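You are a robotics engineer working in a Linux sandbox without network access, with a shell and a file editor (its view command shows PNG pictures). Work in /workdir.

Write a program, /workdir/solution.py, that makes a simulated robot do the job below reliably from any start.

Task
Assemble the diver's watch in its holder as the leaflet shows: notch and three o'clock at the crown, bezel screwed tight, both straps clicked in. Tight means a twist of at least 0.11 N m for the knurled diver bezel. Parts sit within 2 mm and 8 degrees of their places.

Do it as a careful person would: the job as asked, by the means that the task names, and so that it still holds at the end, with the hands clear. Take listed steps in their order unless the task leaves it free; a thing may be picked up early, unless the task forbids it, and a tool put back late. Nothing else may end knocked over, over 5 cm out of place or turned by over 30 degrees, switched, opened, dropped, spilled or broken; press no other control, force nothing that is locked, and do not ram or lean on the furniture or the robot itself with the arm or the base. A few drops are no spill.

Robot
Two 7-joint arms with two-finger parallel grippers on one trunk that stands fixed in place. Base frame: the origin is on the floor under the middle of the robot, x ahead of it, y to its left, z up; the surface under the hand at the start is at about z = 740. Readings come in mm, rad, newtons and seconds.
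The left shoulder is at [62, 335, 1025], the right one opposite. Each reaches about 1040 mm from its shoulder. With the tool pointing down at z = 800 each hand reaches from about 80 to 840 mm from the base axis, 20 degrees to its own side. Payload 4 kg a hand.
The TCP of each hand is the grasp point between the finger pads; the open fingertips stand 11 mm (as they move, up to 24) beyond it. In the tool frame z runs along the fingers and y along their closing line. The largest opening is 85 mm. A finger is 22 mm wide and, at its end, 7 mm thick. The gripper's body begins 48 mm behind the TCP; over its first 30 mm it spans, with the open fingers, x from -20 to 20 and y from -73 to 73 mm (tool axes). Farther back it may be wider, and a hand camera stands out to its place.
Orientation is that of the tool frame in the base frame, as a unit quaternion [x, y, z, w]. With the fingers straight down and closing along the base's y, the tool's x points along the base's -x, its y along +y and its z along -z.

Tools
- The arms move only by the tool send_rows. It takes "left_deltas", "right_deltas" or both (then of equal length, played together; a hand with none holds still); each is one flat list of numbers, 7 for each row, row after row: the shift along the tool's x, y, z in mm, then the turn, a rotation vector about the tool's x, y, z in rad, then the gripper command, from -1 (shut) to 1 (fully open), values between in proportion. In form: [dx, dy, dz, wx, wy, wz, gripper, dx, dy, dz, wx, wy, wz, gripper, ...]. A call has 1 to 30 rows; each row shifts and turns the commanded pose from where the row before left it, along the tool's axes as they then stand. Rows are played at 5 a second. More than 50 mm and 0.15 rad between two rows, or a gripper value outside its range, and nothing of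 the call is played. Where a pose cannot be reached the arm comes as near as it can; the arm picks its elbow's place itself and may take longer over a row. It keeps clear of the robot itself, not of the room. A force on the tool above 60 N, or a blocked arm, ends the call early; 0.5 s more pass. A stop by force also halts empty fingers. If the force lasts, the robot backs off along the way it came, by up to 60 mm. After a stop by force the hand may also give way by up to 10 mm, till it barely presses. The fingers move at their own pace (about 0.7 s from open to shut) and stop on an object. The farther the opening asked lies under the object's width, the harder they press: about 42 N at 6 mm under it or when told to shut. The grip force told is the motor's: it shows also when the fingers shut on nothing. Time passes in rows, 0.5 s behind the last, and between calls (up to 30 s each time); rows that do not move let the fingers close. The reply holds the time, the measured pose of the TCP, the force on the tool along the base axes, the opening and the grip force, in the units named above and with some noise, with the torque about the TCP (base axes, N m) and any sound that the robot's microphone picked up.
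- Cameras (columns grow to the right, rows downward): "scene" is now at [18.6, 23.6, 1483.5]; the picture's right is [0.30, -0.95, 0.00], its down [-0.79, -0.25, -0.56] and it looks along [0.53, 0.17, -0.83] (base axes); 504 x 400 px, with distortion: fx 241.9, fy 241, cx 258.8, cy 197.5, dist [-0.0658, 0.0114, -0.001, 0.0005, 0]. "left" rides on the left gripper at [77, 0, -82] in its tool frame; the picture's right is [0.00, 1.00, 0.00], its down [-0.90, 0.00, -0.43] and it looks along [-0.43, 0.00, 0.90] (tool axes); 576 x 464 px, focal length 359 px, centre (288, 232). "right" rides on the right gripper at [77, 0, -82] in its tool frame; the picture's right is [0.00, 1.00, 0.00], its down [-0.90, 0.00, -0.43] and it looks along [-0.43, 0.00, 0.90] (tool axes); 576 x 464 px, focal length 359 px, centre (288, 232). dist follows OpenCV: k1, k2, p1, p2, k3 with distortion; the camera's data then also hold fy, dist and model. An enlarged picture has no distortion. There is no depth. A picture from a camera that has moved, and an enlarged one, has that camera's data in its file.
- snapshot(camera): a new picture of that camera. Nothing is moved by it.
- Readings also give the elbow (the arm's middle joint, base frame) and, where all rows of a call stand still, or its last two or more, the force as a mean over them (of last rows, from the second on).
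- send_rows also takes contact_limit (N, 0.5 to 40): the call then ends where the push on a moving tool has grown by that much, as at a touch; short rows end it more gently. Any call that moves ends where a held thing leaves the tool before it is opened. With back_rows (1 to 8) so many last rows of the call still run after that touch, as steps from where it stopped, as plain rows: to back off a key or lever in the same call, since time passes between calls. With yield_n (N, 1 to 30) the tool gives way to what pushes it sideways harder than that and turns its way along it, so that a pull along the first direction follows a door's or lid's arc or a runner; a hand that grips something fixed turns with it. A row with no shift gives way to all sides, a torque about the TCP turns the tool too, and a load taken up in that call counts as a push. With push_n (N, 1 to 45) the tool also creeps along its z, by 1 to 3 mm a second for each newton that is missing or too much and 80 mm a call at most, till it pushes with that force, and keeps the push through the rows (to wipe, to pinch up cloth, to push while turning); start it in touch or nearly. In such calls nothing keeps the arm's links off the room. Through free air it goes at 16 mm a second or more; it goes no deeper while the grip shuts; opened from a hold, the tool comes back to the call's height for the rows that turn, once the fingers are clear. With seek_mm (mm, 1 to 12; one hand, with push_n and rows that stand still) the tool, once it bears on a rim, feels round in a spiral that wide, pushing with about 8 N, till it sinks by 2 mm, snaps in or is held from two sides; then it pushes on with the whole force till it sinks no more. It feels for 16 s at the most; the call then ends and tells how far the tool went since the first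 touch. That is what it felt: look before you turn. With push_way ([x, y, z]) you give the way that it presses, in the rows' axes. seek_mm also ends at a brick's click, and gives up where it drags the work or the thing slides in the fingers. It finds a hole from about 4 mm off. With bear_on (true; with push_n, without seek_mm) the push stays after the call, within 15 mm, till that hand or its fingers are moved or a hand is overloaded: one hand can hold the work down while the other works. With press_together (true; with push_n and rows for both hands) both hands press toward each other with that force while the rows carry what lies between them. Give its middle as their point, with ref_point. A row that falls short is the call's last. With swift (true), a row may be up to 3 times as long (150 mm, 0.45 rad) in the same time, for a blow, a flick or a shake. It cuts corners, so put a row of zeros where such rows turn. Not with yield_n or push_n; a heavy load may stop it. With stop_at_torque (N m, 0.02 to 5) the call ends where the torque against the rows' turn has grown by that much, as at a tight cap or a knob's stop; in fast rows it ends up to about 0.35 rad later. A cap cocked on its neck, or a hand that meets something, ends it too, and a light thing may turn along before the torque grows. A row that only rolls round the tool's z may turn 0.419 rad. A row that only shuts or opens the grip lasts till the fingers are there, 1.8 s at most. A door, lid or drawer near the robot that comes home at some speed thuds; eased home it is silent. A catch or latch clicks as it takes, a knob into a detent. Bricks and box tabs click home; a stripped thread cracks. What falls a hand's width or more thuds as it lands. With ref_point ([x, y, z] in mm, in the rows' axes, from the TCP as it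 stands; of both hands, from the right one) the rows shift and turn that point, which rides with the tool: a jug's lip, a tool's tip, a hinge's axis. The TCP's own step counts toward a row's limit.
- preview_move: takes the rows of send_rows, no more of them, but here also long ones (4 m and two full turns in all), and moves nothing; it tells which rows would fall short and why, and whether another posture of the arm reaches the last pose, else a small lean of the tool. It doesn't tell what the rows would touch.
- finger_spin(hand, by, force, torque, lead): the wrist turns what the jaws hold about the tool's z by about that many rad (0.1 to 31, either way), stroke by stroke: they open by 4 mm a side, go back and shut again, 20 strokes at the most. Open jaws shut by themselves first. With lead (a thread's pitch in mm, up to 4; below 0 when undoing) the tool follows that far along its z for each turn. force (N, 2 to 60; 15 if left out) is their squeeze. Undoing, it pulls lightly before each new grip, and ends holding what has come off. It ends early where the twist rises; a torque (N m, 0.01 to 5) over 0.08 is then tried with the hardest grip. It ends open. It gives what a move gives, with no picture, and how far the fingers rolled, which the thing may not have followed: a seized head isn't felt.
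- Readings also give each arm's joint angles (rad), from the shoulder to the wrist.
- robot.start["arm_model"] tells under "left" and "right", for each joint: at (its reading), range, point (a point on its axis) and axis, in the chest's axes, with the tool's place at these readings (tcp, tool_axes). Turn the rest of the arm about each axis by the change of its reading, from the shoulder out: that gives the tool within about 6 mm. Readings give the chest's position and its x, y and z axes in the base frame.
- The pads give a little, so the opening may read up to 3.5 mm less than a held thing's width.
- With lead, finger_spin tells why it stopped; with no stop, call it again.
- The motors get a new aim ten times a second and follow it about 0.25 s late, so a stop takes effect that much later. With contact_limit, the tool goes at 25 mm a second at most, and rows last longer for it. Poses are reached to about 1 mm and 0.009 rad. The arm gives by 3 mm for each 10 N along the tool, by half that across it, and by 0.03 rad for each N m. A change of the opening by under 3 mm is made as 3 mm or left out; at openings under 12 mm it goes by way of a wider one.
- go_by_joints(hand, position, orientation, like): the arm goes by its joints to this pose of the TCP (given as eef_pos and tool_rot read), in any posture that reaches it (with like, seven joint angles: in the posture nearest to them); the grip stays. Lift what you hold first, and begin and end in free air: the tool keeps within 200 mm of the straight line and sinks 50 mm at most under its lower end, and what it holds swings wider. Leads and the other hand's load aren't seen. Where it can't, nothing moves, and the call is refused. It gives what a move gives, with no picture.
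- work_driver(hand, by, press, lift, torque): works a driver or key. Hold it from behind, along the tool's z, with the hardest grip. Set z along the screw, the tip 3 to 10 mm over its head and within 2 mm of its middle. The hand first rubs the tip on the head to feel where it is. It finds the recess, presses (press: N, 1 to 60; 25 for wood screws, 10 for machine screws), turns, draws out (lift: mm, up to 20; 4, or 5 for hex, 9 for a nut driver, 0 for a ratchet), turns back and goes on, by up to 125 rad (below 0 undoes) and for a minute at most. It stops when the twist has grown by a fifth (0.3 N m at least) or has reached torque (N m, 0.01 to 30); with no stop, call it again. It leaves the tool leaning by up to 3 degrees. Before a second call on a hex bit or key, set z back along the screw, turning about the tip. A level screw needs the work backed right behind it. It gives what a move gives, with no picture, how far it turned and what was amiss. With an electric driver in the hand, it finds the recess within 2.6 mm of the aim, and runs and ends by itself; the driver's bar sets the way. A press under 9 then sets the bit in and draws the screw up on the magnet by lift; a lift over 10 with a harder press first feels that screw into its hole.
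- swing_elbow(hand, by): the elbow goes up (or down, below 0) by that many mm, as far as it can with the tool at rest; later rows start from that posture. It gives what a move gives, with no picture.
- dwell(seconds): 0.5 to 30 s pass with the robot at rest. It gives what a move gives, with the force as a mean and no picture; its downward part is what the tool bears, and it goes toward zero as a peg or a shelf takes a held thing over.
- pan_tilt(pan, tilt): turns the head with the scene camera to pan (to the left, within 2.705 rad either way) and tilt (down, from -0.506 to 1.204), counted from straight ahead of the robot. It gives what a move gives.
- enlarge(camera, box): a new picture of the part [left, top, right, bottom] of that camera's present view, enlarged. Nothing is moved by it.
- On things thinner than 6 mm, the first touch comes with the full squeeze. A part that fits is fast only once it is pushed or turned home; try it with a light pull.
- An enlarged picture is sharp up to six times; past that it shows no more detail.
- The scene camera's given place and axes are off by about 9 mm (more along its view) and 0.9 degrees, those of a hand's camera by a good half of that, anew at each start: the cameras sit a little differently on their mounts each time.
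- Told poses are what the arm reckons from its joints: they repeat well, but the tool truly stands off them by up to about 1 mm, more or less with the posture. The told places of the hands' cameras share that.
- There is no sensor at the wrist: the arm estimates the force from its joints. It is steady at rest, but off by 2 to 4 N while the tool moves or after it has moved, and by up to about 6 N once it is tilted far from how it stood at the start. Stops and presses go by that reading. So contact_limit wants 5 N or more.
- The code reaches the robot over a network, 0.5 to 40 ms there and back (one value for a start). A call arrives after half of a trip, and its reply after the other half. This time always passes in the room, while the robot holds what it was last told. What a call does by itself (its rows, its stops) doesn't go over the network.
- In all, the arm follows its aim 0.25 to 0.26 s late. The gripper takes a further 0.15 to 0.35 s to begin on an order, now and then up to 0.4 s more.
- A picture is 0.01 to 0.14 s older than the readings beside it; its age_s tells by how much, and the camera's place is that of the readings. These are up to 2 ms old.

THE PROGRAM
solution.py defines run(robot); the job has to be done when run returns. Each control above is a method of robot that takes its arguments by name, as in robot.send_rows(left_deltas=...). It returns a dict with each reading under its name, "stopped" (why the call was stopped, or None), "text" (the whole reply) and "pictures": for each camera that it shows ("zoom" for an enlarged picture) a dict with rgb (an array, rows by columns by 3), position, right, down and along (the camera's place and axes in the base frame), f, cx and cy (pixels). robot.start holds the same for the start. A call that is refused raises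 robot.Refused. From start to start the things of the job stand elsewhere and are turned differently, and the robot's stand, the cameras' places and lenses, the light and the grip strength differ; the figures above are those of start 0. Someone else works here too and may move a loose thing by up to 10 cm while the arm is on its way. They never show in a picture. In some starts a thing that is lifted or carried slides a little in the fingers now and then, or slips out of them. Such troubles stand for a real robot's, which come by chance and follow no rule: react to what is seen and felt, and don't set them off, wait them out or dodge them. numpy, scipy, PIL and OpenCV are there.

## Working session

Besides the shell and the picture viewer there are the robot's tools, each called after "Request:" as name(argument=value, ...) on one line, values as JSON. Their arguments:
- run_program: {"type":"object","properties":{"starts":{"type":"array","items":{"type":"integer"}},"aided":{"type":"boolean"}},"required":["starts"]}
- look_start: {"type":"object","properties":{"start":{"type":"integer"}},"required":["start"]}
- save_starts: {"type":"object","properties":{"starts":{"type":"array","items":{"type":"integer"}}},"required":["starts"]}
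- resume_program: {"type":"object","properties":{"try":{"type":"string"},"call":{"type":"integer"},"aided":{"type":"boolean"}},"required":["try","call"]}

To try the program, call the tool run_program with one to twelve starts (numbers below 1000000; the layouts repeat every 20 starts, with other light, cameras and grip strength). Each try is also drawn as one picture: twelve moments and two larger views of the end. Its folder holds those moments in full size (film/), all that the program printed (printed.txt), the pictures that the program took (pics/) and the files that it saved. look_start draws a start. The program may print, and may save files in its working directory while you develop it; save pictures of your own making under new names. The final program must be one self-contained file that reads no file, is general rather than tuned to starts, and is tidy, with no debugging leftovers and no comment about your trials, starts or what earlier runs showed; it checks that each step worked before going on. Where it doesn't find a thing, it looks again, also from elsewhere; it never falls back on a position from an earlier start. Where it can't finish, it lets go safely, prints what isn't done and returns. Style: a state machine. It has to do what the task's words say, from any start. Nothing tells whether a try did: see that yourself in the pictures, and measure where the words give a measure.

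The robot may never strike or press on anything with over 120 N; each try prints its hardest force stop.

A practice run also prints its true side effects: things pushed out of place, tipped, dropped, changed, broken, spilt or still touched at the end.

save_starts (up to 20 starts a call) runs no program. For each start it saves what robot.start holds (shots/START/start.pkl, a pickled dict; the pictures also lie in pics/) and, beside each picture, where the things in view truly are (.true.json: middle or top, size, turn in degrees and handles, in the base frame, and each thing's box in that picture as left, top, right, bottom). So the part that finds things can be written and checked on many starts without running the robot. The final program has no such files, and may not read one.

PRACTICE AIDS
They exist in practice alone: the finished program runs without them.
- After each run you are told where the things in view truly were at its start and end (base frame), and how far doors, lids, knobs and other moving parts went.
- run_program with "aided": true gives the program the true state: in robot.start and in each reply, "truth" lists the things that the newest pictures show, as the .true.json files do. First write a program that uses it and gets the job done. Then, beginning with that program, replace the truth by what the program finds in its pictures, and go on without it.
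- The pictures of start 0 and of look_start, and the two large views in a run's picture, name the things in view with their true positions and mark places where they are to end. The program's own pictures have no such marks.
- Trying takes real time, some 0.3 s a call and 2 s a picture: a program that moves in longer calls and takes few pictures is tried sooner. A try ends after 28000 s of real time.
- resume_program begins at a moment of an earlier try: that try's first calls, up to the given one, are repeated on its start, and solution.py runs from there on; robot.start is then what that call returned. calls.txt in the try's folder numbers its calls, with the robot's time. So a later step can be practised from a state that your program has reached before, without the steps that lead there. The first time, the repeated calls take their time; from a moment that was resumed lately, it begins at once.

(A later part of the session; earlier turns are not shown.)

```bash
cd /workdir; sed -n 1,480p src/e_job.py
```

```text
# ---------------------------------------------------------------- the job

class State(Enum):
    """For each part: FIND, PICK, one way of putting it, CHECK, then perhaps one way of fastening it."""
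    FIND_HOLDER = auto()
    CALIBRATE = auto()
    SURVEY = auto()
    FIND = auto()
    STIR = auto()
    PICK = auto()
    SHOVE = auto()
    DRAG = auto()
    SET_ASIDE = auto()
    TURN_OVER = auto()
    SET_DOWN = auto()
    SLIDE_IN = auto()
    LAY_ON = auto()
    CHECK = auto()
    FEEL = auto()
    CENTRE = auto()
    TIGHTEN = auto()
    SQUARE = auto()
    CLICK = auto()
    NEXT = auto()
    REVIEW = auto()
    NUDGE = auto()
    RECOVER = auto()
    GIVE_UP = auto()
    LEAVE = auto()
    END = auto()


@dataclass(eq=False)
class Waist:
    """A way for the fingers to close on a part, in its own frame."""
    at: tuple                    # the point between them, at the height up to which they touch it
    side: float                  # where the camera stands, square to their closing line
    width: float
    cost: float = 0.0
    ahead: float = 0.0           # how far from that point, towards the camera, their middle stands
    pitch: float = 0.0           # pitched, their corners pinch what is too flat for their ends
    spread: float = 0.0          # how far apart the points lie at which one of them touches
    proper: bool = True          # so held, the part can be taken to its seat or turned over
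    upturned: bool = False       # the fingers come from the part's underside


@dataclass(eq=False)
class Step:
    thing: Thing
    seat: tuple                  # where it belongs, in the frame of the case
    waists: list                 # the usual one first
    depth: float                 # how far below a waist the fingertips should go
    put: State
    fasten: State = State.NEXT
    proud: float = 0.0           # how far above its seat it rests until it is fastened
    inside: bool = False         # it lies inside the case, where the fingers cannot follow it
    squeeze: float = 2.8         # by how much the fingers are told to close beyond its width

    @property
    def width(self):
        return self.waists[0].width


@dataclass
class Grip:
    tool: Pose
    width: float
    part: Pose                   # how the part stands once the fingers have closed
    laid: Pose                   # how it is laid down if the grip does not do for taking it to its seat, else None
    waist: Waist = None          # without one, the fingers shut on its faces
    grounded: bool = False       # the fingertips go down until they touch


def diameters(width, z, first=0, sides=range(-45, 135, 15), cost=0):
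    return [Waist((0, 0, z), first + side, width, cost + abs(side) / 8 + 3 * abs(ahead), ahead)
            for side in sorted(sides, key=abs) for ahead in (0, 7, -7)]


def pinches(width, z):
    return [Waist((0, 0, z), side, width, 40, pitch=45) for side in range(0, 180, 15)]


def walls(inner, outer, z):
    """With one finger inside a ring."""
    chord = math.sqrt(inner ** 2 - 11 ** 2)
    return [Waist(turn(z=side) @ [0, sign * (outer + chord) / 2, z], side, outer - chord, 20, spread=22, proper=False)
            for side in range(0, 360, 12) for sign in (-1, 1)]


def crossways(width, taper, ys):
    return [Waist((0, y, 3.4), 90, width - taper * abs(y - ys[0]), abs(y - ys[0]) / 10) for y in ys]


def ends(*places):
    """With the fingers partly beyond a strap's end, at each (y, width)."""
    return [Waist((0, y, 3.4), 90, width, 20, proper=False) for y, width in places]


def from_below(waists, z=0.0):
    return [replace(waist, at=(-waist.at[0], waist.at[1], z), side=-waist.side, upturned=True) for waist in waists]


def either_way(waists):
    return waists + from_below(waists)


STEPS = [
    Step(CASE, (0, 0, 0), diameters(46.3, 6.7, 90, [0]) + diameters(42.2, 11.3, cost=8) + walls(19.45, 21.1, 11.3)
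         + from_below(diameters(46.3, 0, 90, range(-30, 31, 15)), 1.7), 3.7, State.SET_DOWN),
    Step(RING, (0, 0, 2), either_way(diameters(37.7, 5.25) + walls(15.1, 19, 5.25)), 3.4, State.SET_DOWN, inside=True),
    Step(MOVEMENT, (0, 0, 2.2), diameters(38, 5.5) + from_below(diameters(29, 0)), 3.4, State.SET_DOWN, inside=True),
    Step(CROWN, (19.4, 0, 0.2), [Waist((7.15, 0, 4.9), side, 8.3, side / 9, sign * ahead, proper=ahead == 9)
                                 for side, sign in ((0, 1), (180, -1)) for ahead in (9, 0, -7)]
         + [Waist((0.25, 0, 4.9), side, 21.3, 10, ahead, proper=False) for side in (-90, 90) for ahead in (0, 7, -7)],
         3.3, State.SLIDE_IN, State.NUDGE),
    Step(DIAL_RING, (0, 0, 7.8), diameters(37.7, 2) + pinches(37.7, 2) + walls(17.1, 18.95, 2),
         3.8, State.SET_DOWN, inside=True),
    Step(CRYSTAL, (0, 0, 9.9), diameters(38.3, 2.65) + pinches(38.3, 2.65), 3.5, State.SET_DOWN, inside=True),
    Step(BEZEL, (0, 0, 6.9), either_way(diameters(46.5, 5.7) + walls(17.85, 23.3, 6.5)),
         4.2, State.LAY_ON, State.TIGHTEN, proud=1.5),
    Step(SHORT_STRAP, (0, 68.5, 2.1), either_way(crossways(23.4, 0.04, [-25.5, -14, -2, 12, -38]))
         + ends((-48, 24), (24, 20.6), (40, 22), (47, 22)),
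         5.4, State.LAY_ON, State.CLICK, proud=1.2, squeeze=6.5),
    Step(LONG_STRAP, (0, -81.25, 2.1), either_way(crossways(23.4, 0.036, [38.25, 24, 10, -4, -18, -32, 51]))
         + ends((60, 24), (-44, 20.4), (-52, 20)),
         5.4, State.LAY_ON, State.CLICK, proud=1.2, squeeze=5)]
CROWN_STEP = STEPS[3]
SURVEY_ORDER = [BEZEL, DIAL_RING, RING, CASE, LONG_STRAP, SHORT_STRAP, MOVEMENT, CROWN, CRYSTAL]

OUTLOOKS = [(450, 180, 1200), (380, 250, 1160), (400, 30, 1160), (560, 60, 1160), (560, 280, 1160)]
BENCH = np.array([(-220, -340), (165, 270)])          # round the holder, clear of leaflet, wall and other work
HOLDER_HEIGHT = 24.0
STAND = -5.0                          # heights count from the holder's top
LEVELS = (STAND, -15, -24, 2, 11)     # what a part may lie on: a stand, a board, the mat, a rail, the case
CLEAR = 21.0                          # what is this far above the holder's top passes over everything
BITE, LEAST_BITE = 2.7, 1.5           # how far the fingers should reach below a brim, and have to
RIM = 11.9                            # fingertips this far above it just clear the open case
BEZEL_WIDTH, BEZEL_GRIP = 46.5, 8.6
CROWN_END, CASE_PLAY = 30.3, 1.1
SHOVE = 28.0                          # how far a board may be pushed aside
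MAX_TROUBLES = 12
MEETING = np.array([480.0, -50.0, TABLE_Z + 160])     # where the hands meet


class Assembly:
    def __init__(self, robot):
        self.robot, self.arm, self.helper = robot, Arm(robot, "left"), Arm(robot, "right")
        self.steps = list(STEPS)
        self.outlook = None           # from where the first wide views were taken
        self.overview = None          # those views
        self.homes = {}               # where they show each part
        self.calibrated = False
        self.holder = None            # poses in the base frame
        self.case = None
        self.part = None
        self.places = {}              # where each part may be, the likeliest first
        self.boards = []              # (board, pose)
        self.shoved = []              # the boards that have been pushed aside
        self.grip = None
        self.grips_tried = []         # the tool's poses in grips that have failed
        self.held = None              # the part's pose in the tool frame while it is held
        self.lost_at = None           # about where the part was when it slipped out
        self.stray = None             # where the wide views show something that was not there at first
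        self.placed = False           # the part has been let go at its seat
        self.troubles = 0             # what has gone wrong with this part so far
        self.tries = Counter()        # how often each state has been entered for this part

    def run(self, state=State.FIND_HOLDER):
        while state is not State.END:
            self.tries[state] += 1
            try:
                state = getattr(self, state.name.lower())()
            except (Trouble, self.robot.Refused) as trouble:
                print(f"{state.name}, {self.step.thing.name if self.steps else 'watch'}: {trouble}")
                self.troubles += 1
                if state in (State.GIVE_UP, State.LEAVE):
                    state = State.LEAVE if state is State.GIVE_UP else State.END
                else:
                    state = State.GIVE_UP if self.troubles > MAX_TROUBLES else State.RECOVER

    @property
    def step(self):
        return self.steps[0]

    @property
    def seat(self):
        return (self.case or self.holder) * Pose(self.step.seat)

    @property
    def rest(self):
        """Where the part lies once it is let go, before it is fastened."""
        return self.seat.shifted(UP * self.step.proud)

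    @property
    def outwards(self):
        """The way from the case to a strap's seat. It is zero for the other parts, and at the end."""
        return self.case.R[:, 1] * np.sign(self.step.seat[1] if self.steps else 0)

    @property
    def watch(self):
        """The parts that are in place, with their poses."""
        return [(step.thing, self.case * Pose(step.seat)) for step in STEPS if step not in self.steps]

    @property
    def onwards(self):
        """What to do with the part that is in the hand."""
        return State.SET_ASIDE if self.grip.laid else State.TURN_OVER if self.grip.part.upturned else self.step.put

    @property
    def bench(self):
        return self.holder.p[:2] + BENCH

    def relief(self):
        """The heights of all that is known, bar the part itself and the stand that it lies on."""
        bodies = [(thing.solids, pose) for thing, pose in [(HOLDER, self.holder), *self.watch]]
        bodies += [([box(-x, x, -y, y, 0, step.thing.height + 3)], pose) for step in self.steps[1:]
                   for (x, y), pose in zip([step.thing.covers], self.places[step.thing])]
        for board, pose in self.boards:
            stands = [(solids, pose * Pose((*at, 0))) for at, solids in board.values()]
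            bodies += [(BOARD, pose)] + [stand for stand in stands if math.dist(stand[1].p, self.part.p) > 5]
        return Relief(self.holder.p - UP * HOLDER_HEIGHT, bodies)

    # ------------------------------------------------------------ moving and looking

    def lowest(self, tool):
        """The height of the lowest point of the fingers and of what they hold, with the tool at a pose."""
        points = finger_ends(self.arm.width)
        if self.held is not None:
            points = np.r_[points, outline(self.step.thing.solids, self.held, UP, 3)[0]]
        return tool(points)[:, 2].min()

    def travel_over(self, goal):
        """Up, then across to above a pose of the tool, clear of everything."""
        arm, clear = self.arm, self.holder.p[2] + CLEAR
        arm.rise(clear - 1 - self.lowest(arm.aim))
        margin = 0
        if self.held is None:
            arm.opening, margin = 85.0, tip_length(0) - tip_length(arm.width)
        arm.cross_to(goal.shifted(UP * max(0, clear + margin - self.lowest(goal))))

    def travel(self, tips, side):
        self.travel_over(self.arm.over(tips, side, 0))

    def reach_down(self, tips, side):
        """Bring the shut fingers to a point from above."""
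        self.travel(tips, side)
        self.arm.open_to(0)
        self.arm.move(self.arm.over(tips, side, 0), step=5, contact_limit=12)

    def touch(self, above, side, lowest):
        """The height of what the shut fingers meet between a point and the lowest height."""
        self.reach_down(above, side)
        self.arm.feel(-UP, self.arm.tips[2] - lowest + 2, 5)
        if self.arm.tips[2] < lowest:
            raise Trouble("the fingers met nothing")
        return self.arm.tips[2]

    def views_of(self, point, side, size):
        """Two views of a point. The hand steps aside towards the holder, and stays aside if it holds a part."""
        azimuth = self.arm.azimuth(point)
        side = azimuth + np.clip(wrap(side - azimuth), -WRIST_TURN + 10, WRIST_TURN - 10)
        axes = turn(z=side)
        across = math.copysign(40, (self.holder.p - point) @ axes[:, 1])
        views = []
        for aside in ((-45, across, 0), (0, 0, 0) if self.held is None else (-45, -across, 0)):
            self.travel(np.minimum(point + axes @ aside, [np.inf, self.bench[1, 1], np.inf]), side)
            views.append(self.arm.look(point, size))
        return views

    def look_again(self, outlook):
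        """Take wide views and seek the part in them, wherever nothing else is known to be."""
        thing, taken = self.step.thing, [(HOLDER, self.holder), *self.watch]
        taken += [(step.thing, pose) for step in self.steps[1:] for pose in self.places[step.thing][:1]]
        if thing.clear:                       # it looks much like an empty stand
            taken += [(other, pose * Pose((*at, 0))) for board, pose in self.boards
                      for other, (at, _) in board.items() if other is not thing]
        views, middle, changed = self.arm.look_down_from(outlook), [*outlook[:2], self.holder.p[2]], None
        if outlook == self.outlook:
            gone = [(step.thing, pose) for step in STEPS if step not in self.steps[1:] for pose in self.homes[step.thing]]
            changed, self.stray = changes(self.overview, views, middle, gone + self.watch)
        self.places.update(survey(views, [thing], middle, taken, self.bench, changed))
        if self.lost_at:
            self.places[thing].insert(1, self.lost_at)
            self.lost_at = None

    def inspect(self, guess):
        """The part's pose if it lies near a guess, or None. It is sought on a stand first, then lying anyhow."""
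        thing, levels = self.step.thing, self.holder.p[2] + np.array(LEVELS)
        side = self.step.waists[0].side
        if thing.round or thing.key:
            square = [pose.yaw for board, pose in self.boards if thing in board] or [self.holder.yaw]
            guess = guess.facing(self.arm.azimuth(guess.p) - side if self.arm.lean(guess.p) else square[0])
        span = 30 if self.troubles else 20
        views = self.views_of(guess([0, 0, thing.top]), guess.yaw + side, 2 * (thing.reach + span) - 10)
        pose, met = locate(views, thing, guess, span, levels[:1], [(0, 0)], self.watch)
        if self.troubles or met < 1.3 * thing.sure or pose.tilt > 4 or abs(pose.p[2] - levels[0]) > 2.5:
            pose, met = max((pose, met), locate(views, thing, guess, span, levels, [(0, 0)] + thing.leans, self.watch),
                            key=lambda result: result[1])
        if self.troubles and thing in UNDERSIDES:
            back, back_met = locate(views, UNDERSIDES[thing], guess, span, levels, [(0, 0)] + thing.leans, self.watch)
            if back_met > max(1.2 * met, thing.sure):
                return back.flipped(thing.height)
        if met < thing.sure:
            return None
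        if thing is CASE:
            pose = pose.facing(wrap(pose.yaw + 50, 180) - 50)
            self.travel(pose([50, 0, 0]), pose.yaw)
            if not hole_is_ahead(self.arm.look(pose([0, 0, 5]), 55), pose):
                pose = pose.facing(pose.yaw + 180)
        level = levels[np.abs(levels - pose.p[2]).argmin()]
        if abs(level - pose.p[2]) < 2.5 and pose.tilt < 4:
            pose = fit_level(views, thing, pose.shifted(UP * (level - pose.p[2]) / 2), self.watch)[0]
            pose.p[2] = level
        return pose

    def measure_case(self, views=None):
        """Find where the case stands in the play that the holder gives it."""
        views = views or self.views_of(self.holder([0, 0, 6]), self.holder.yaw, 75)
        others = dict(self.watch[1:])
        body = CLOSED_CASE if others.pop(BEZEL, None) else CASE
        if self.placed and self.case:
            others[self.step.thing] = self.rest
        pose, met = fit_level(views, body, self.case or self.holder, others.items())
        free, free_met = fit(views, body, pose, (1.5, 1.5, 2.5, 4, 4, 2), others.items())
        lifted = free_met > 1.25 * met and (free.p[2] - self.holder.p[2] > 2.2 or free.tilt > 3.5)
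        missing = met < CASE.sure or not (self.watch or tinted(views, CASE, pose))
        if missing or lifted or np.linalg.norm(pose.p - self.holder.p) > 2.5:
            raise Trouble("the case is not seated in the holder")
        self.case = pose

    def measure_hold(self):
        """Look how the part sits in the fingers now."""
        arm, thing = self.arm, self.step.thing
        self.need_hold()
        expected = arm.tool * self.held
        view = arm.look(expected([0, 0, thing.top / 2]), 2 * thing.reach + 22)
        fingertips = Pose(arm.tips, arm.tool.R)
        (pose, met), (slid, slid_met) = (fit([view], thing, expected, doubt, about=fingertips) for doubt in
                                         ((0.3, 0.15, 0.1, 0.3, 1.5, 1), (3, 0.2, 2, 0.5, 8, 5)))
        if slid_met > 1.2 * met:
            pose, met = slid, slid_met
        if met > thing.sure:
            self.held = arm.tool.inverse() * pose

    def need_hold(self):
        if not self.arm.holds:
            raise Trouble("it has slipped out of the fingers")

    def carry_to(self, target):
        """Bring the part above a pose, and return the tool's pose that puts it there."""
        self.travel_over(target * self.held.inverse())
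        self.measure_hold()
        return target * self.held.inverse()

    def let_go(self):
        self.need_hold()
        self.arm.open_to(self.grip.width + 8)
        self.held, self.placed = None, True
        return State.CHECK

    # ------------------------------------------------------------ getting ready

    def find_holder(self):
        self.helper.park()
        self.holder, self.arm.camera.mount = None, self.arm.told_mount
        self.outlook = OUTLOOKS[self.troubles % len(OUTLOOKS)]
        self.overview = self.arm.look_down_from(self.outlook)
        self.arm.camera.gain[:] = 105 / np.mean([view.raw for view in self.overview])
        places = survey(self.overview, [HOLDER], [*self.outlook[:2], TABLE_Z + HOLDER_HEIGHT], [])[HOLDER]
        if not places:
            raise Trouble("the holder is not in sight")
        self.holder = places[0]
        return State.CALIBRATE

    def calibrate(self):
        """Learn how the camera sits on the hand from views of the holder, and the height by touching it."""
        arm, first, sightings = self.arm, self.holder, []
        for side, aside in ((0, (0, 0, 70)), (0, (-60, 45, 45)), (90, (0, 0, 45)), (90, (-50, -45, 110)),
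                            (-90, (0, 0, 110)), (-90, (-60, 45, 45)), (-90, (0, 0, 35))):
            self.travel(self.holder.p + turn(z=side) @ aside, side)
            view = arm.look(self.holder([0, 0, -10]), 125)
            attitudes = [turn(z=self.holder.yaw + swing) for swing in (-3, 0, 3)]
            guesses = []
            for z in (-8, 0, 8) if len(sightings) < 3 else (0,):
                found = zip(search(view, HOLDER, self.holder([0, 0, HOLDER.top + z]), 25, attitudes), attitudes)
                (top, _), attitude = max(found, key=lambda result: result[0][1])
                guesses.append(Pose(top - UP * HOLDER.top, attitude))
            seen, met = max((fit([view], HOLDER, guess, (2, 2, 5, 1, 1, 2)) for guess in guesses),
                            key=lambda result: result[1])
            if met > HOLDER.sure:
                sightings.append((view, view.eye, seen))
                self.holder, miss = calibrate(arm.camera, arm.told_mount, first, sightings)
            if not sightings:
                raise Trouble("that is not the holder")
        if len(sightings) < 6 or miss > 0.5:
            raise Trouble("the views of the holder do not agree")
        self.holder = self.holder.level()
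        higher = self.touch(self.holder.p + UP * 15, self.holder.yaw, self.holder.p[2] - 15) - self.holder.p[2]
        self.holder = self.holder.shifted(UP * higher)
        arm.camera.mount = arm.camera.mount.shifted(-UP * higher)
        balance(sightings[-1][0], self.holder)
        self.calibrated, self.troubles = True, 0
        return State.SURVEY

    def survey(self):
        """Note where the first wide views show the parts, and from that where their boards and stands are."""
        middle = [*self.outlook[:2], self.holder.p[2]]
        self.places = survey(self.overview, SURVEY_ORDER, middle, [(HOLDER, self.holder)], self.bench)
        poses = [board_under(self.places, board, self.holder.p[2] + STAND) for board in BOARDS]
        self.boards = [(board, pose) for board, pose in zip(BOARDS, poses) if pose]
        for board, pose in self.boards:
            for thing, (at, _) in board.items():
                stand = pose * Pose((*at, 0))
                self.places[thing] = [stand] + [place for place in self.places[thing] if math.dist(place.p, stand.p) > 20]
        self.homes = {thing: places[:1] for thing, places in self.places.items()}
        return State.FIND

    # ------------------------------------------------------------ one part

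    def find(self):
        step, self.placed = self.step, False
        for outlook in [None, *OUTLOOKS]:
            if outlook:
                self.look_again(outlook)
            while self.places[step.thing]:
                self.part = self.inspect(self.places[step.thing].pop(0))
                if self.part:
                    self.places[step.thing].insert(0, self.part.level())
                    if self.tries[State.RECOVER] > self.tries[State.CLICK] > 1:
                        self.part = self.part.flipped(step.thing.top)       # a strap looks much the same upside down
                    near = math.dist(self.part.p[:2], self.seat.p[:2]) < 5
                    self.placed = near and (self.tries[State.CENTRE] < 4 if step.inside else not self.tries[State.CHECK])
                    return State.CHECK if self.placed else State.PICK
            if self.stray is not None and outlook and self.tries[State.STIR] < 3:
                return State.STIR
        print(f"The {step.thing.name} is nowhere to be seen.")
        return State.GIVE_UP

    def stir(self):
        """What looks like no part may be one that stands on end: sweep over that place to make it lie down."""
        spot, self.stray = self.stray, None
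        self.part = Pose(spot)
        relief, first = self.relief(), -90 + 45 * self.tries[State.STIR]
        spot = on_level(np.array(self.outlook), spot, relief.under(spot) + 5)
        if (spot[:2] > self.bench[0]).all() and (spot[:2] < self.bench[1]).all():
            lane = faces([box(-15, 15, -30, 30, 0, 0)], 1)
            heights = {side: max(relief.under(Pose(spot, turn(z=side))(lane)).max() + 2, spot[2] + 7)
                       for side in range(first - 90, first + 90, 15)}
            side = min(heights, key=lambda side: heights[side] + abs(side - first) / 50)
            across = turn(z=side) @ [0, 20, 0]
            self.reach_down([*(spot - across)[:2], heights[side]], side)
            self.arm.shift(2 * across, step=5, contact_limit=6, may_stop=True)
        return State.FIND

    def grips(self, part, relief):
        """The ways to take the part by a waist that leave room for the fingers, each with its cost."""
        arm, step, azimuth = self.arm, self.step, self.arm.azimuth(part.p)
        for waist in step.waists:
            along, across, _ = (part.R @ turn(z=waist.side)).T
            swing = bearing_of(across) - 90 - azimuth
            swing = wrap(swing - 90, 180) + 90 if waist.pitch else wrap(swing)
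            slope = abs(across[2]) + abs(along[2]) * waist.spread / waist.width
            if (waist.upturned != part.upturned or not (20 if waist.pitch else -WRIST_TURN) < swing < WRIST_TURN
                    or slope > np.interp(waist.width, (10, 23, 37), (1, 0.55, 0.2))):
                continue
            tips = part(waist.at) + turn(z=azimuth + swing) @ [waist.ahead, 0, -step.depth - slope * waist.width / 2]
            width = waist.width * math.hypot(*across[:2])
            tool = arm.over(tips, azimuth + swing, width, waist.pitch)
            higher, cramped = (relief.lift(tool(finger_ends(width, room))) for room in (9, 17))
            wrist = tips - WRIST_TO_TIPS * tool.R[:, 2]
            if step.depth - higher < LEAST_BITE or waist.pitch and (arm.lean(wrist) or wrist[0] > self.bench[1, 0]):
                continue
            proper = waist.proper and slope < 0.08 and part.tilt < (20 if step.thing is CROWN else 6)
            laid = None if proper else part.level() if step.thing is CROWN and waist.proper else part
            awkward = abs(swing - 75) / 3 if waist.pitch else max(0, abs(swing) - 120) / 2 + 110 * (step.depth - higher < BITE)
            cost = waist.cost + awkward + 100 * slope + 4 * higher + 3 * min(cramped - higher, 5) + 60 * (not proper)
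            yield cost, Grip(tool.shifted(UP * higher), width, part, laid, waist, higher > 0)

    def face_grips(self, part, relief):
        """The same for a thin part that leans: the closing fingers stand it on its low edge and hold it by its faces."""
```

```bash
cd /workdir; sed -n 480,930p src/e_job.py
```

```text
        """The same for a thin part that leans: the closing fingers stand it on its low edge and hold it by its faces."""
        step, normal = self.step, part.R[:, 2] * np.sign(part.R[2, 2])
        hinge = unit(np.cross(UP, normal))
        if not step.thing.round:
            hinge = part.R[:, 1] * np.sign(part.R[:, 1] @ hinge)
        fall = np.cross(hinge, normal) * step.width
        run, lean = fall * [1, 1, 0], math.degrees(math.atan2(-fall[2], math.hypot(*fall[:2])))
        width, side = 1.5 * np.linalg.norm(run) + 2 * step.thing.height, closing_along(bearing_of(hinge) + 90)
        for at in sorted({waist.at for waist in step.waists if not waist.spread}) if step.thing.height < 5 else ():
            foot = part(at) + fall / 2
            tool = self.arm.over(foot - run / 4 + UP * max(6, -fall[2] - 13), side, 0)
            tool = tool.shifted(UP * relief.lift(tool(finger_ends(0, width + 9)) - UP))
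            bite = (foot - fall - tool([0, 0, tip_length(width)]))[2]
            if bite > 2:
                stood, laid = (Pose(foot, turn(*hinge * (angle - lean))) * Pose(-foot) * part for angle in (90, 65))
                yield 140 - 2 * bite + abs(at[1]) / 5, Grip(tool, width, stood, laid)

    def best_grip(self):
        """The cheapest grip, counting against those that are like one that has failed. None if all are poor."""
        relief, options = self.relief(), [(200 - 30 * len(self.grips_tried), None)]
        for cost, grip in itertools.chain(self.grips(self.part, relief), self.face_grips(self.part, relief)):
            alike = sum(math.dist(grip.tool.p, other.p) < 8 and abs(wrap(grip.tool.yaw - other.yaw, 180)) < 25
                        for other in self.grips_tried)
            options.append((cost + 100 * alike, grip))
        return min(options, key=lambda option: option[0])[1]

    def pick(self):
        arm, step, grip = self.arm, self.step, self.best_grip()
        if not grip:
            return State.SHOVE
        self.grip, waist, part = grip, grip.waist, grip.part
        self.grips_tried.append(grip.tool)
        self.travel_over(grip.tool)
        arm.open_to(grip.width + 9)
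        arm.move(grip.tool.shifted(UP * 5), step=5, contact_limit=8)
        arm.land(grip.tool.shifted(UP * 0.6 * grip.grounded))
        if grip.grounded:
            arm.shift(-UP * SMALL_STEP)
        arm.open_to(grip.width - step.squeeze if waist else 0)
        if waist and (not arm.holds or arm.width > grip.width + 2.5):
            raise Trouble("the fingers did not get hold of it")
        self.grips_tried, arm.heard = [], ""
        if step.thing.round and not step.thing.key and not grip.laid:
            part = part.facing(grip.tool.yaw + (self.seat.yaw - arm.azimuth(self.seat.p) - 75 if waist.pitch else 0))
        self.held = arm.tool.inverse() * part
        if self.onwards is step.put:
            square = turn(x=-math.degrees(math.asin(self.held.R[1, 2]))) @ self.held.R
            self.held = Pose(self.held(waist.at) * [1, 0, 1] - square @ waist.at, square)
        return self.onwards

    def shove(self):
        """If the part has fallen beside a board, push that a little way off, with the shut fingers at its edge."""
        arm, thing, relief = self.arm, self.step.thing, self.relief()
        points = outline(thing.solids, self.part, UP, 3)[0]
        board, pose = min(self.boards, key=lambda each: math.dist(each[1].p, self.part.p), default=(None, self.part))
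        x, y, z = pose.local(points).T
        beside = (np.abs(x) < BOARD_HALF[0] + 18) & (np.abs(y) < BOARD_HALF[1] + 10)
        if not board or board in self.shoved or z.min() > -11 or not beside.any():
            return State.DRAG
        sign, side = np.sign(x.mean()), closing_along(pose.yaw)
        for lever in sorted(range(-128, 129, 8), key=lambda lever: abs(lever) + 100 * (lever * y.mean() < 0)):
            tips = pose([sign * (BOARD_HALF[0] + 12), lever, -14])
            if math.dist(tips, self.part.p) > thing.reach + 16 and not relief.lift(arm.over(tips, side, 0)(finger_ends(0, 4))):
                self.shoved.append(board)
                self.reach_down(tips, side)
                arm.shift(pose.R[:, 0] * -sign * (SHOVE + 5), step=4, may_stop=True, contact_limit=15)
                share = (pose.local(arm.tips)[0] - sign * (BOARD_HALF[0] + 7)) / (lever ** 2 + BOARD_HALF[1] ** 2)
                shoved = pose * Pose((share * BOARD_HALF[1] ** 2, 0, 0), turn(z=-math.degrees(share * lever)))
                self.boards[self.boards.index((board, pose))] = board, shoved
                for other in set(board) - {thing}:
                    self.places[other] = [shoved * pose.inverse() * place for place in self.places[other]]
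                self.grips_tried = []
                return State.FIND
        return State.DRAG

    def slides(self, flat, relief):
        """The free ways to slide the part, each with its cost: how far, and where the fingertips start.

        They start behind it, or in its hole. On top of it they would draw a board along, so that is for the mat alone.
        """
        thing, shares = self.step.thing, np.linspace(0, 1, 12)[:, None, None]
        body = flat(np.r_[faces(thing.solids, 2), [(0, y * thing.covers[1], 0) for y in (-1, 1)]])
        hollow = all(getattr(solid, "inner", 0) for solid in thing.solids)
        for bearing in range(0, 360, 15):
            along = turn(z=bearing)[:, 0]
            starts = [(0, flat.p - along * (((flat.p - body) @ along).max() + 11))]
            if hollow or flat.p[2] < relief.ground + 3:
                starts.append((0, flat.p) if hollow else (150, flat.p + UP * thing.height))
            for (cost, start), way in itertools.product(starts, along * np.arange(20, 120, 12)[:, None]):
                tips = self.arm.over(start + UP, closing_along(bearing), 0)(finger_ends(0, 2))
                steps = relief.under(body + shares * way) - flat.p[2]
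                if np.diff((steps > 2).sum(1)).max() < 2 and relief.lift(tips + shares * way) < 0.5:
                    yield cost + np.linalg.norm(way) + 50 * np.abs(steps).mean(), way, start

    def drag(self):
        """Slide a part that is hemmed in to where the fingers have room."""
        arm, thing, relief = self.arm, self.step.thing, self.relief()
        heights = outline(thing.solids, self.part, UP, 3)[0][:, 2]
        flat = Pose([*self.part.p[:2], max(heights.min(), relief.ground)], self.part.level().R)
        for _, way, start in sorted(self.slides(flat, relief), key=lambda slide: slide[0]):
            goal = flat.shifted(way - 7 * unit(way))
            goal.p[2] = relief.under(goal.p)
            if self.tries[State.DRAG] < 6 and any(cost < 100 for cost, _ in self.grips(goal, relief)):
                met = self.touch([*start[:2], heights.max() + 5], closing_along(bearing_of(way)), flat.p[2] - 4)
                if met < relief.under(start) + 1.5:
                    arm.land(arm.over([*start[:2], met + 0.8], closing_along(bearing_of(way)), 0), within=1)
                elif start[2] == flat.p[2]:
                    raise Trouble("the fingers do not get down beside it")
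                arm.shift(way, step=4, may_stop=True, contact_limit=20)
                self.places[thing], self.grips_tried = [goal, self.part.level()], []
                return State.FIND
        self.places[thing].pop(0)
        raise Trouble("there is no room for the fingers")

    def free_spot(self, hand, tool, part):
        """The shift that takes a part, held by a tool, to the nearest place where it lies flat and can be taken again."""
        step, relief, waist = self.step, self.relief(), self.step.waists[0]
        (half_x, half_y), span = np.add(step.thing.covers, 3), step.width / 2 + 18
        flat = Pose([*part.p[:2], outline(step.thing.solids, part, UP, 3)[0][:, 2].min()], part.level().R)
        body = flat(faces([box(-half_x, half_x, -half_y, half_y, 0, 0)], 2)) - flat.p
        regrip = flat * Pose((*waist.at[:2], 0), turn(z=waist.side))
        hands = np.r_[tool(finger_ends(hand.width, 15)), regrip(faces([box(-14, 14, -span, span, 0, 0)], 2))] - flat.p
        x, y = grid(self.holder.p[0] - 110, self.holder.p[0] + 130, self.holder.p[1] - 260, self.holder.p[1] + 220, 5)
        under, beside = (relief.under(np.c_[x, y][:, None] + points[:, :2]) for points in (body, hands))
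        spots = np.c_[x, y, under.max(1)]
        uneven = np.ptp(under, 1) + (beside - np.maximum(hands[:, 2], 0) - spots[:, 2:]).max(1)
        leans = np.abs([(self.arm.lean(spot), hand.lean(spot)) for spot in spots]).max(1)
        costs = np.linalg.norm(spots - part.p, axis=1) + 300 * (leans + uneven + (spots[:, 2] == relief.ground))
        return spots[costs.argmin()] - flat.p

    def lay_down(self, hand, tool, part):
        """Take a part, held as by that tool, to a free place, lower it until it bears, and let go."""
        shift = self.free_spot(hand, tool, part)
        goal = tool.shifted(shift + UP * 7)
        hand.rise(self.holder.p[2] + CLEAR + 5 - hand.tips[2])
        hand.cross_to(goal.shifted(UP * 45))
        hand.move(goal, step=5, contact_limit=8)
        hand.feel(-UP, 25, 2.5)
        hand.relax()
        hand.open_to(hand.width + 9)
        self.places[self.step.thing].insert(0, part.level().shifted(shift))

    def set_aside(self):
        """Lay a part that leant or was hemmed in on a free place, to take it properly from there."""
        self.arm.rise(self.holder.p[2] + CLEAR - self.lowest(self.arm.aim))
        self.lay_down(self.arm, self.grip.laid * self.held.inverse(), self.grip.laid)
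        self.held = None
        if self.tries[State.SET_ASIDE] > 3:
            raise Trouble("it does not come to lie flat")
        return State.FIND

    def second_grip(self):
        """Where the other hand can take the held part from the far side: a tool pose in the part's frame, and the width."""
        step, fingertips, options = self.step, self.held.local([0, 0, tip_length(self.arm.width)]), []
        for waist, half_turn in itertools.product(step.waists, (0, 180)):
            if waist.upturned != self.grip.waist.upturned and waist.proper and not (waist.ahead or waist.pitch):
                axes = turn(z=waist.side + half_turn) @ (np.eye(3) if waist.upturned else DOWN)
                tool = Pose(waist.at, axes) * Pose((0, 0, step.depth - tip_length(waist.width)))
                theirs, ours = (self.held * tool)(finger_ends(waist.width, 12)), finger_ends(self.arm.width, 12)
                gap = cdist(theirs, ours).min()
                options.append((min(gap, 15) + (self.arm.aim * self.held * tool).R[0, 0], tool, waist.width))
        return max(options, key=lambda option: option[0])[1:]

    def hand_over(self):
        """Hold the part out to the other hand, which takes it from the far side. Returns its pose in that hand."""
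        arm, helper = self.arm, self.helper
        arm.cross_to(Pose(MEETING, turn(z=-90) @ turn(y=-90) @ DOWN @ turn(z=-45)))
        self.need_hold()
        taking, width = self.second_grip()
        goal, helper.opening = arm.tool * self.held * taking, width + 12
        helper.cross_to(goal * Pose((0, 0, -90)))
        helper.move(goal * Pose((0, 0, -10)), step=10)
        helper.feel(goal.R[:, 2], 11, 3)
        helper.open_to(width - self.step.squeeze - 2)
        if not helper.holds:
            helper.open_to(width + 12)
            raise Trouble("the other hand did not get hold of it")
        arm.open_to(arm.width + 12)
        self.held = None
        return taking.inverse()

    def turn_over(self):
        """Pass the part to the other hand, which then has it right way up, and have that lay it down."""
        arm, helper = self.arm, self.helper
        self.travel_over(arm.waiting_by(MEETING))
        try:
            helper.cross_to(helper.waiting_by(MEETING))
            held = self.hand_over()
        finally:
            arm.stand_up(MEETING)
            helper.stand_up(MEETING)
        try:
            self.lay_down(helper, helper.aim, helper.aim * held)
        finally:
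            helper.open_to(helper.width + 9)
            helper.park()
        self.tries[State.CLICK] = 0
        if self.tries[State.TURN_OVER] > 3:
            raise Trouble("it does not come to lie right way up")
        return State.FIND

    def set_down(self):
        """Lower the part as far as the fingers can go with it, and let it drop the rest."""
        arm, step = self.arm, self.step
        goal = self.carry_to(self.seat.shifted(UP * 0.3))
        if step.inside:
            tips = goal([(*at, tip_length(arm.width)) for at in corners(11, arm.width / 2)])
            goal = goal.shifted(UP * max(0, self.holder.p[2] + RIM - tips[:, 2].min()))
        arm.move(goal.shifted(UP * 8), step=6, rest=0)
        arm.land(goal)
        return self.let_go()

    def slide_in(self):
        """Line the crown's stem up with the hole, and push it in until the knob meets the case."""
        arm, outwards, run_up = self.arm, self.case.R[:, 0], 17.5
        goal = self.carry_to(self.seat.shifted(outwards * run_up))
        arm.move(goal.shifted(3 * outwards), step=5, contact_limit=12)
        arm.land(goal, back=outwards)
        arm.feel(-outwards, run_up + 4, 3.5)
        if self.seat.local((arm.tool * self.held).p)[0] > 1.5:
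            arm.move(goal.shifted(3 * outwards), step=4)
            raise Trouble("the stem does not go into its hole")
        arm.shift(outwards * ((arm.tool.p - arm.aim.p) @ outwards - 0.5), step=4)
        return self.let_go()

    def lay_on(self):
        """Lower the part until it bears on the case. A strap comes in at a slant, past the bezel's edge."""
        arm = self.arm
        back = unit(UP + 0.3 * self.outwards)
        above, width = self.rest.shifted(5 * back), arm.width
        goal = self.carry_to(above)
        arm.move(goal.shifted(5 * back), step=6, rest=0)
        arm.land(goal, back=back, askew=0.35)
        if arm.width > width + 2:             # squashed rubber has sprung back
            self.measure_hold()
            arm.land(above * self.held.inverse(), back=back, askew=0.35)
        arm.feel(-back, 9, 3)
        at = self.grip.waist.at
        if self.rest.local(arm.tool(self.held(at)))[2] - at[2] > 1.2:
            raise Trouble("it catches on the case")
        arm.relax()
        return self.let_go()

    def check(self):
        """Look whether the part has come to rest at its seat."""
        step = self.step
        views = self.views_of((self.seat.p + self.holder.p) / 2 + UP * 6, self.holder.yaw, 70 + math.hypot(*step.seat[:2]))
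        self.places[step.thing].insert(0, self.seat)
        try:
            self.measure_case(views)
        finally:
            self.placed = False
        if step.thing is CASE and not hole_is_ahead(views[-1], self.case):
            raise Trouble("the crown's hole is on the wrong side")
        if step.thing is CASE or step.thing.clear:
            return State.FEEL if step.thing.clear else State.NEXT
        self.part, met = find_near(views, step.thing, self.rest, (1, 0, 0) if step.thing is CROWN else UP, self.watch)
        off = self.rest.inverse() * self.part
        if met < step.thing.sure or not tinted(views, step.thing, self.part):
            raise Trouble("it is not at its seat")
        if step.thing is CROWN:
            self.placed = math.hypot(*off.p[1:]) < 3
        else:
            self.placed = np.linalg.norm(off.p) < (1.8 if step.inside else 2.5) and off.tilt < 3.5 and abs(off.yaw) < 6
        if not self.placed:
            if not step.inside or self.tries[State.CENTRE] > 3:
                raise Trouble("it lies askew")
            self.placed = True
            return State.CENTRE
        if step.fasten is State.CLICK and not self.is_square and self.tries[State.SQUARE] < 5:
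            return State.SQUARE
        if step.fasten is State.CLICK and abs(off.yaw) > 0.6 + 0.12 * self.tries[State.CENTRE]:
            return State.CENTRE
        return step.fasten

    def feel(self):
        """The clear crystal cannot be told from the rings under it, so feel whether it is there, and how high."""
        top = self.seat([0, 0, self.step.thing.top])
        if self.touch(top + UP * 8.5, self.holder.yaw, top[2] - 1.5) < top[2] + 0.7:
            return State.NEXT
        if self.tries[State.CENTRE] > 5:
            raise Trouble("it lies askew")
        self.part, self.placed = self.seat.shifted(turn(z=90 * self.tries[State.CENTRE])[:, 0]), True
        return State.CENTRE

    def centre(self):
        """Close the fingers round the part's seat: that lines up a strap, and makes a part drop in from the rim."""
        arm, step, off = self.arm, self.step, self.part.p - self.case.p
        if step.inside:
            side = closing_along(bearing_of(off))
            tips, width, room = self.case([0, 0, RIM]), step.width, 40
        else:
            tips, side, width, room = self.seat.p + 15 * self.outwards - UP, self.case.yaw + 90, 20.5, 11
        self.travel(tips, side)
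        arm.open_to(width + room)
        arm.move(arm.over(tips + UP * 5, side, width), step=5, contact_limit=12)
        arm.land(arm.over(tips, side, width))
        arm.open_to(width)
        arm.open_to(width + 8)
        return State.CHECK

    def tighten(self):
        """Screw the bezel down in strokes that keep clear of the crown, until it takes a firm twist."""
        arm, step, tips = self.arm, self.step, self.case([0, 0, BEZEL_GRIP])
        start, end = (arm.over(tips, self.holder.yaw + swing, step.width) for swing in (48, -48))
        self.travel(tips, start.yaw)
        snug, idle = False, []
        for _ in range(24):
            arm.open_to(step.width + 8)
            idle.append(arm.twist)
            arm.land(start, within=0.5)
            idle.append(arm.twist)
            if not snug:
                arm.open_to(step.width - step.squeeze - 0.7)
                snug = arm.move(end, turn_step=5.7, may_stop=True, stop_at_torque=0.2)
                continue
            arm.open_to(step.width - 10)
            twists = [0] * 8                  # a single reading is too noisy to go by
            for angle in range(3, 96, 3):
                arm.move(Pose(start.p, turn(z=-angle) @ start.R), rest=2)
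                twists.append(arm.twist - np.mean(idle))
                if np.mean(twists[-3:]) > 0.28 or np.mean(twists[-8:]) > 0.22:
                    arm.move(Pose(start.p, turn(z=4.5 - angle) @ start.R))
                    arm.open_to(step.width + 8)
                    return State.NEXT
            snug = False
        raise Trouble("the bezel does not get tight")

    @property
    def is_square(self):
        """The case stands straight, and against the pins opposite the next strap, so that a click cannot turn it."""
        return (abs(wrap(self.case.yaw - self.holder.yaw)) < 0.7
                and math.dist(self.case.p, self.holder.p - CASE_PLAY * self.outwards) < 0.7)

    def square(self):
        """Take the watch by its bezel and set it straight in the play that the holder gives it."""
        arm = self.arm
        self.measure_case()
        for _ in range(3):
            if self.is_square:
                break
            tips = self.holder([0, 0, BEZEL_GRIP]) - (CASE_PLAY + 1.5) * self.outwards
            arm.open_to(BEZEL_WIDTH + 8)
            arm.land(arm.over(self.case([0, 0, BEZEL_GRIP]), self.case.yaw, BEZEL_WIDTH))
            arm.open_to(BEZEL_WIDTH - 3)
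            arm.move(arm.over(tips, self.holder.yaw, BEZEL_WIDTH))
            arm.open_to(BEZEL_WIDTH + 8)
            self.measure_case()
        return State.NUDGE if not self.steps else State.CHECK if self.placed else State.FIND

    def click(self):
        """Press the strap's end down between the lugs, leaning on the bezel so that the case cannot tip."""
        arm, side, outwards, across = self.arm, self.case.yaw + 90, self.outwards, self.case.R[:, 0]
        above, slant = self.case.p + outwards * 36 + UP * 10, 0.35 + 0.1 * min(self.tries[State.CLICK], 3)
        self.reach_down(above + UP * 3, side)
        arm.land(arm.over(above, side, 0))
        arm.move(rest=2)
        first, idle, push = arm.tips, arm.force, np.zeros(3)
        for _ in range(18):
            if "snap" in arm.heard or push[2] > 46:
                break
            inwards = np.clip((max(5, slant * (push[2] + 4)) - push @ outwards) / 1.5, -2, 3)
            aside = np.clip((0.25 * push + 2.5 * (first - arm.tips)) @ across, -1, 1)     # a drag would turn the case
            arm.shift(-UP * SMALL_STEP - outwards * inwards + across * aside, rest=2)
            push = arm.force - idle
        arm.move(Pose(arm.tool.p + outwards, arm.aim.R), step=4)
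        if "snap" not in arm.heard:
            self.placed = False
            raise Trouble("it does not click in")
        return State.NEXT

    def next(self):
        self.steps.pop(0)
        self.placed, self.troubles, self.tries, self.grips_tried, self.stray = False, 0, Counter(), [], None
        return State.SQUARE if BEZEL in dict(self.watch) else State.FIND

    # ------------------------------------------------------------ the whole watch

    def nudge(self):
        """Push the crown home with the edge of the shut fingers, and draw back slowly so that it does not sag."""
        arm, outwards = self.arm, self.case.R[:, 0]
        home = self.case([CROWN_END + 11, 0, 2])
        self.reach_down(home + 14 * outwards, self.case.yaw)
        goal = arm.over(home, self.case.yaw, 0)
        arm.move(goal.shifted(3 * outwards), step=2.5)
        arm.feel(-outwards, 14, 5)
        out = self.holder.local(arm.tips)[0] - 11 - CROWN_END + CASE_PLAY
        arm.move(goal.shifted(3 * outwards), step=0.4, rest=2)
        if out < -3:
            self.steps, self.placed = self.steps or [CROWN_STEP], False
            raise Trouble("the crown is not in the case")
        if out > 1.5:
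            raise Trouble("the crown does not go home")
        self.measure_case()
        return State.NEXT if self.steps else State.REVIEW

    def review(self):
        """Nothing holds the crown in, so look whether it has stayed."""
        views = self.views_of(self.holder([10, 0, 6]), self.holder.yaw, 80)
        self.measure_case(views)
        others = dict(self.watch)
        seat = others.pop(CROWN)
        crown, met = find_near(views, CROWN, seat, (1, 0, 0), others.items())
        if met < CROWN.sure or not tinted(views, CROWN, crown) or np.linalg.norm(crown.p - seat.p) > 1.5:
            raise Trouble("the crown is not at its seat")
        print("The watch is assembled.")
        return State.LEAVE

    # ------------------------------------------------------------ trouble and ending

    def recover(self):
        """Get the hand free, and choose where to take up the work again."""
        arm = self.arm
        behind = arm.set_out - arm.tool.p
        arm.relax()
        if not self.calibrated:
            return State.FIND_HOLDER
        if not self.steps:
            return State.NUDGE
        if self.held is not None and arm.holds:
            if self.case and self.onwards is self.step.put:
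                self.measure_case()
            return self.onwards
        if self.held is not None:
            late = unit(behind) * min(35, np.linalg.norm(behind))       # a loss is noticed a moment later
            self.lost_at, self.held = (arm.tool * self.held).level().shifted(late), None
            self.lost_at.p[2] = self.holder.p[2] + STAND
            self.places[self.step.thing], self.placed = [], True        # it may have fallen into its seat
        arm.open_to(max(arm.opening, self.step.width + 8))
        arm.unwind()
        return State.CHECK if self.placed else State.FIND

    def give_up(self):
        """Put back what the hand holds."""
        arm = self.arm
        print("Not done:", ", ".join(step.thing.name for step in self.steps) or "the last look at the crown")
        arm.relax()
        if self.held is not None and arm.holds:
            arm.move(self.carry_to(self.part), step=4, may_stop=True, contact_limit=8)
        return State.LEAVE

    def leave(self):
        arm = self.arm
        arm.open_to(max(arm.opening, arm.width + 8))
        arm.rise(TABLE_Z + 170 - arm.tips[2])
        return State.END


def run(robot):
    Assembly(robot).run()
```

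```bash
cd /workdir; cat src/a_geometry.py
```

```text
"""Assemble the diver's watch in its holder, with the left arm and its hand camera.

Lengths are in mm and angles in degrees. A part's own frame has its origin under
the part, x towards the crown, y towards twelve o'clock and z up.
"""
import itertools
import math
from collections import Counter
from copy import copy
from dataclasses import dataclass, field, replace
from enum import Enum, auto
from functools import cached_property

import cv2
import numpy as np
from scipy.ndimage import gaussian_filter1d
from scipy.optimize import least_squares
from scipy.spatial.distance import cdist
from scipy.spatial.transform import Rotation

UP = np.array([0.0, 0.0, 1.0])
TABLE_Z = 740.0


# ---------------------------------------------------------------- geometry

def turn(x=0.0, y=0.0, z=0.0):
    return Rotation.from_rotvec([x, y, z], degrees=True).as_matrix()


def wrap(angle, period=360.0):
    return (angle + period / 2) % period - period / 2


def bearing_of(vector):
    return math.degrees(math.atan2(vector[1], vector[0]))


def unit(vectors):
    return vectors / (np.linalg.norm(vectors, axis=-1, keepdims=True) + 1e-12)


class Pose:
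    """A position p and axes R. Calling it carries points out of its frame."""

    def __init__(self, p=(0, 0, 0), R=np.eye(3)):
        self.p = np.array(p, float)
        self.R = R

    def __call__(self, points):
        return np.asarray(points, float) @ self.R.T + self.p

    def __mul__(self, other):
        return Pose(self(other.p), self.R @ other.R)

    def inverse(self):
        return Pose(-self.p @ self.R, self.R.T)

    def local(self, points):
        return (np.asarray(points, float) - self.p) @ self.R

    def changed(self, by):
        """Shifted along and turned about its own axes by six numbers."""
        return self * Pose(by[:3], turn(*by[3:]))

    def shifted(self, by):
        return Pose(self.p + by, self.R)

    def facing(self, yaw):
        return self.changed([0, 0, 0, 0, 0, yaw - self.yaw])

    def level(self):
        """Flat and right way up, with its y axis pointing the same way."""
        return Pose(self.p, turn(z=self.yaw + 180 * self.upturned))

    def flipped(self, height):
        return self * Pose(UP * height, turn(y=180))

    @property
    def yaw(self):
        return bearing_of(self.R[:, 0])

    @property
    def tilt(self):
        return math.degrees(math.acos(min(1.0, abs(self.R[2, 2]))))

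    @property
    def upturned(self):
        return self.R[2, 2] < 0


class Tube:
    """A ring or disc that stands along z, or lies along x."""

    def __init__(self, inner, outer, low, high, at=(0, 0), lying=False):
        self.inner, self.outer, self.low, self.high = inner, outer, low, high
        self.frame = Pose((0, *at), turn(y=90)) if lying else Pose((*at, 0))
        self.lying = lying

    def contains(self, points):
        q = self.frame.local(points)
        r = np.hypot(q[..., 0], q[..., 1])
        return ((r < self.outer - 0.03) & (r > self.inner + 0.03 if self.inner else True)
                & (q[..., 2] > self.low + 0.03) & (q[..., 2] < self.high - 0.03))

    def edges(self, eye, gap):
        points, tangents = [], []
        for r in {self.inner, self.outer} - {0}:
            a = np.linspace(0, 2 * np.pi, max(12, round(2 * np.pi * r / gap)), endpoint=False)
            for z in {self.low, self.high}:
                points.append(np.c_[r * np.cos(a), r * np.sin(a), np.full_like(a, z)])
                tangents.append(np.c_[-np.sin(a), np.cos(a), 0 * a])
        e = self.frame.local(eye)
        if math.hypot(*e[:2]) > 2 * self.outer:
            z = np.arange(self.low + gap / 2, self.high, gap)
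            for side in (-1, 1):
                a = math.atan2(e[1], e[0]) + side * math.acos(self.outer / math.hypot(*e[:2]))
                points.append(np.outer(z, UP) + [self.outer * math.cos(a), self.outer * math.sin(a), 0])
                tangents.append(np.tile(UP, (len(z), 1)))
        return self.frame(np.vstack(points)), np.vstack(tangents) @ self.frame.R.T

    def face(self, gap):
        """Points spread over the top."""
        x, y = grid(-self.outer, self.outer, -self.outer, self.outer, gap)
        r = np.hypot(x, y)
        return self.frame(np.c_[x, y, np.full_like(x, self.high)][(r >= self.inner) & (r <= self.outer)])


class Prism:
    """An upright solid on a convex outline that runs anticlockwise."""

    def __init__(self, outline, low, high):
        self.corners, self.low, self.high = np.array(outline, float), low, high
        self.sides = np.roll(self.corners, -1, axis=0) - self.corners
        self.outward = unit(self.sides[:, ::-1] * [1, -1])

    def outside_by(self, points):
        x, y = np.ascontiguousarray(points[..., 0]), np.ascontiguousarray(points[..., 1])
        return np.max([(x - cx) * nx + (y - cy) * ny for (cx, cy), (nx, ny) in zip(self.corners, self.outward)], axis=0)

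    def contains(self, points):
        z = points[..., 2]
        return (self.outside_by(points) < -0.03) & (z > self.low + 0.03) & (z < self.high - 0.03)

    def edges(self, eye, gap):
        points, tangents = [], []
        for corner, side in zip(self.corners, self.sides):
            n = round(np.linalg.norm(side) / gap)
            for z in {self.low, self.high}:
                points.append(np.r_[corner, z] + np.outer((np.arange(n) + 0.5) / max(n, 1), np.r_[side, 0]))
                tangents.append(np.tile(unit(np.r_[side, 0]), (n, 1)))
        return np.vstack(points), np.vstack(tangents)

    def face(self, gap):
        (x0, y0), (x1, y1) = self.corners.min(0), self.corners.max(0)
        x, y = grid(x0, x1, y0, y1, gap)
        points = np.c_[x, y, np.full_like(x, self.high)]
        return points[self.outside_by(points) <= 0]


def grid(x0, x1, y0, y1, gap):
    def middles(a, b):
        n = max(1, round((b - a) / gap))
        return a + (np.arange(n) + 0.5) * (b - a) / n
    return [g.ravel() for g in np.meshgrid(middles(x0, x1), middles(y0, y1))]


def box(x0, x1, y0, y1, low, high):
    return Prism([(x0, y0), (x1, y0), (x1, y1), (x0, y1)], low, high)


def line(start, end, z):
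    return Prism([start, end], z, z)


def band(y0, half0, y1, half1, low, high):
    """A piece of strap from y0 to y1, with its half widths there."""
    return Prism([(-half0, y0), (half0, y0), (half1, y1), (-half1, y1)], low, high)


def stripe(bearing, r0, r1, width, z):
    """A flat radial mark, its bearing counted clockwise from twelve o'clock."""
    corners = box(-width / 2, width / 2, r0, r1, z, z).corners
    return Prism(corners @ turn(z=-bearing)[:2, :2].T, z, z)


def corners(x, y):
    return [(x, y), (-x, y), (-x, -y), (x, -y)]


def faces(solids, gap):
    return np.vstack([solid.face(gap) for solid in solids])


class Relief:
    """How high the bodies, each (solids, pose), stand over every square millimetre round a point on the ground."""

    SPAN = 400

    def __init__(self, middle, bodies):
        self.corner, self.ground = middle[:2] - self.SPAN, middle[2]
        self.heights = np.full((2 * self.SPAN, 2 * self.SPAN), self.ground)
        for solids, pose in bodies:
            points = pose(faces(solids, 0.6))
            np.maximum.at(self.heights, self.cells(points), points[:, 2])

    def cells(self, points):
        cells = np.clip(points[..., :2] - self.corner, 0, 2 * self.SPAN - 1).astype(int)
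        return cells[..., 0], cells[..., 1]

    def under(self, points):
        return self.heights[self.cells(points)]

    def lift(self, points):
        """How far points have to be raised to be clear of everything."""
        return max(0.0, (self.under(points) - points[..., 2]).max())
```

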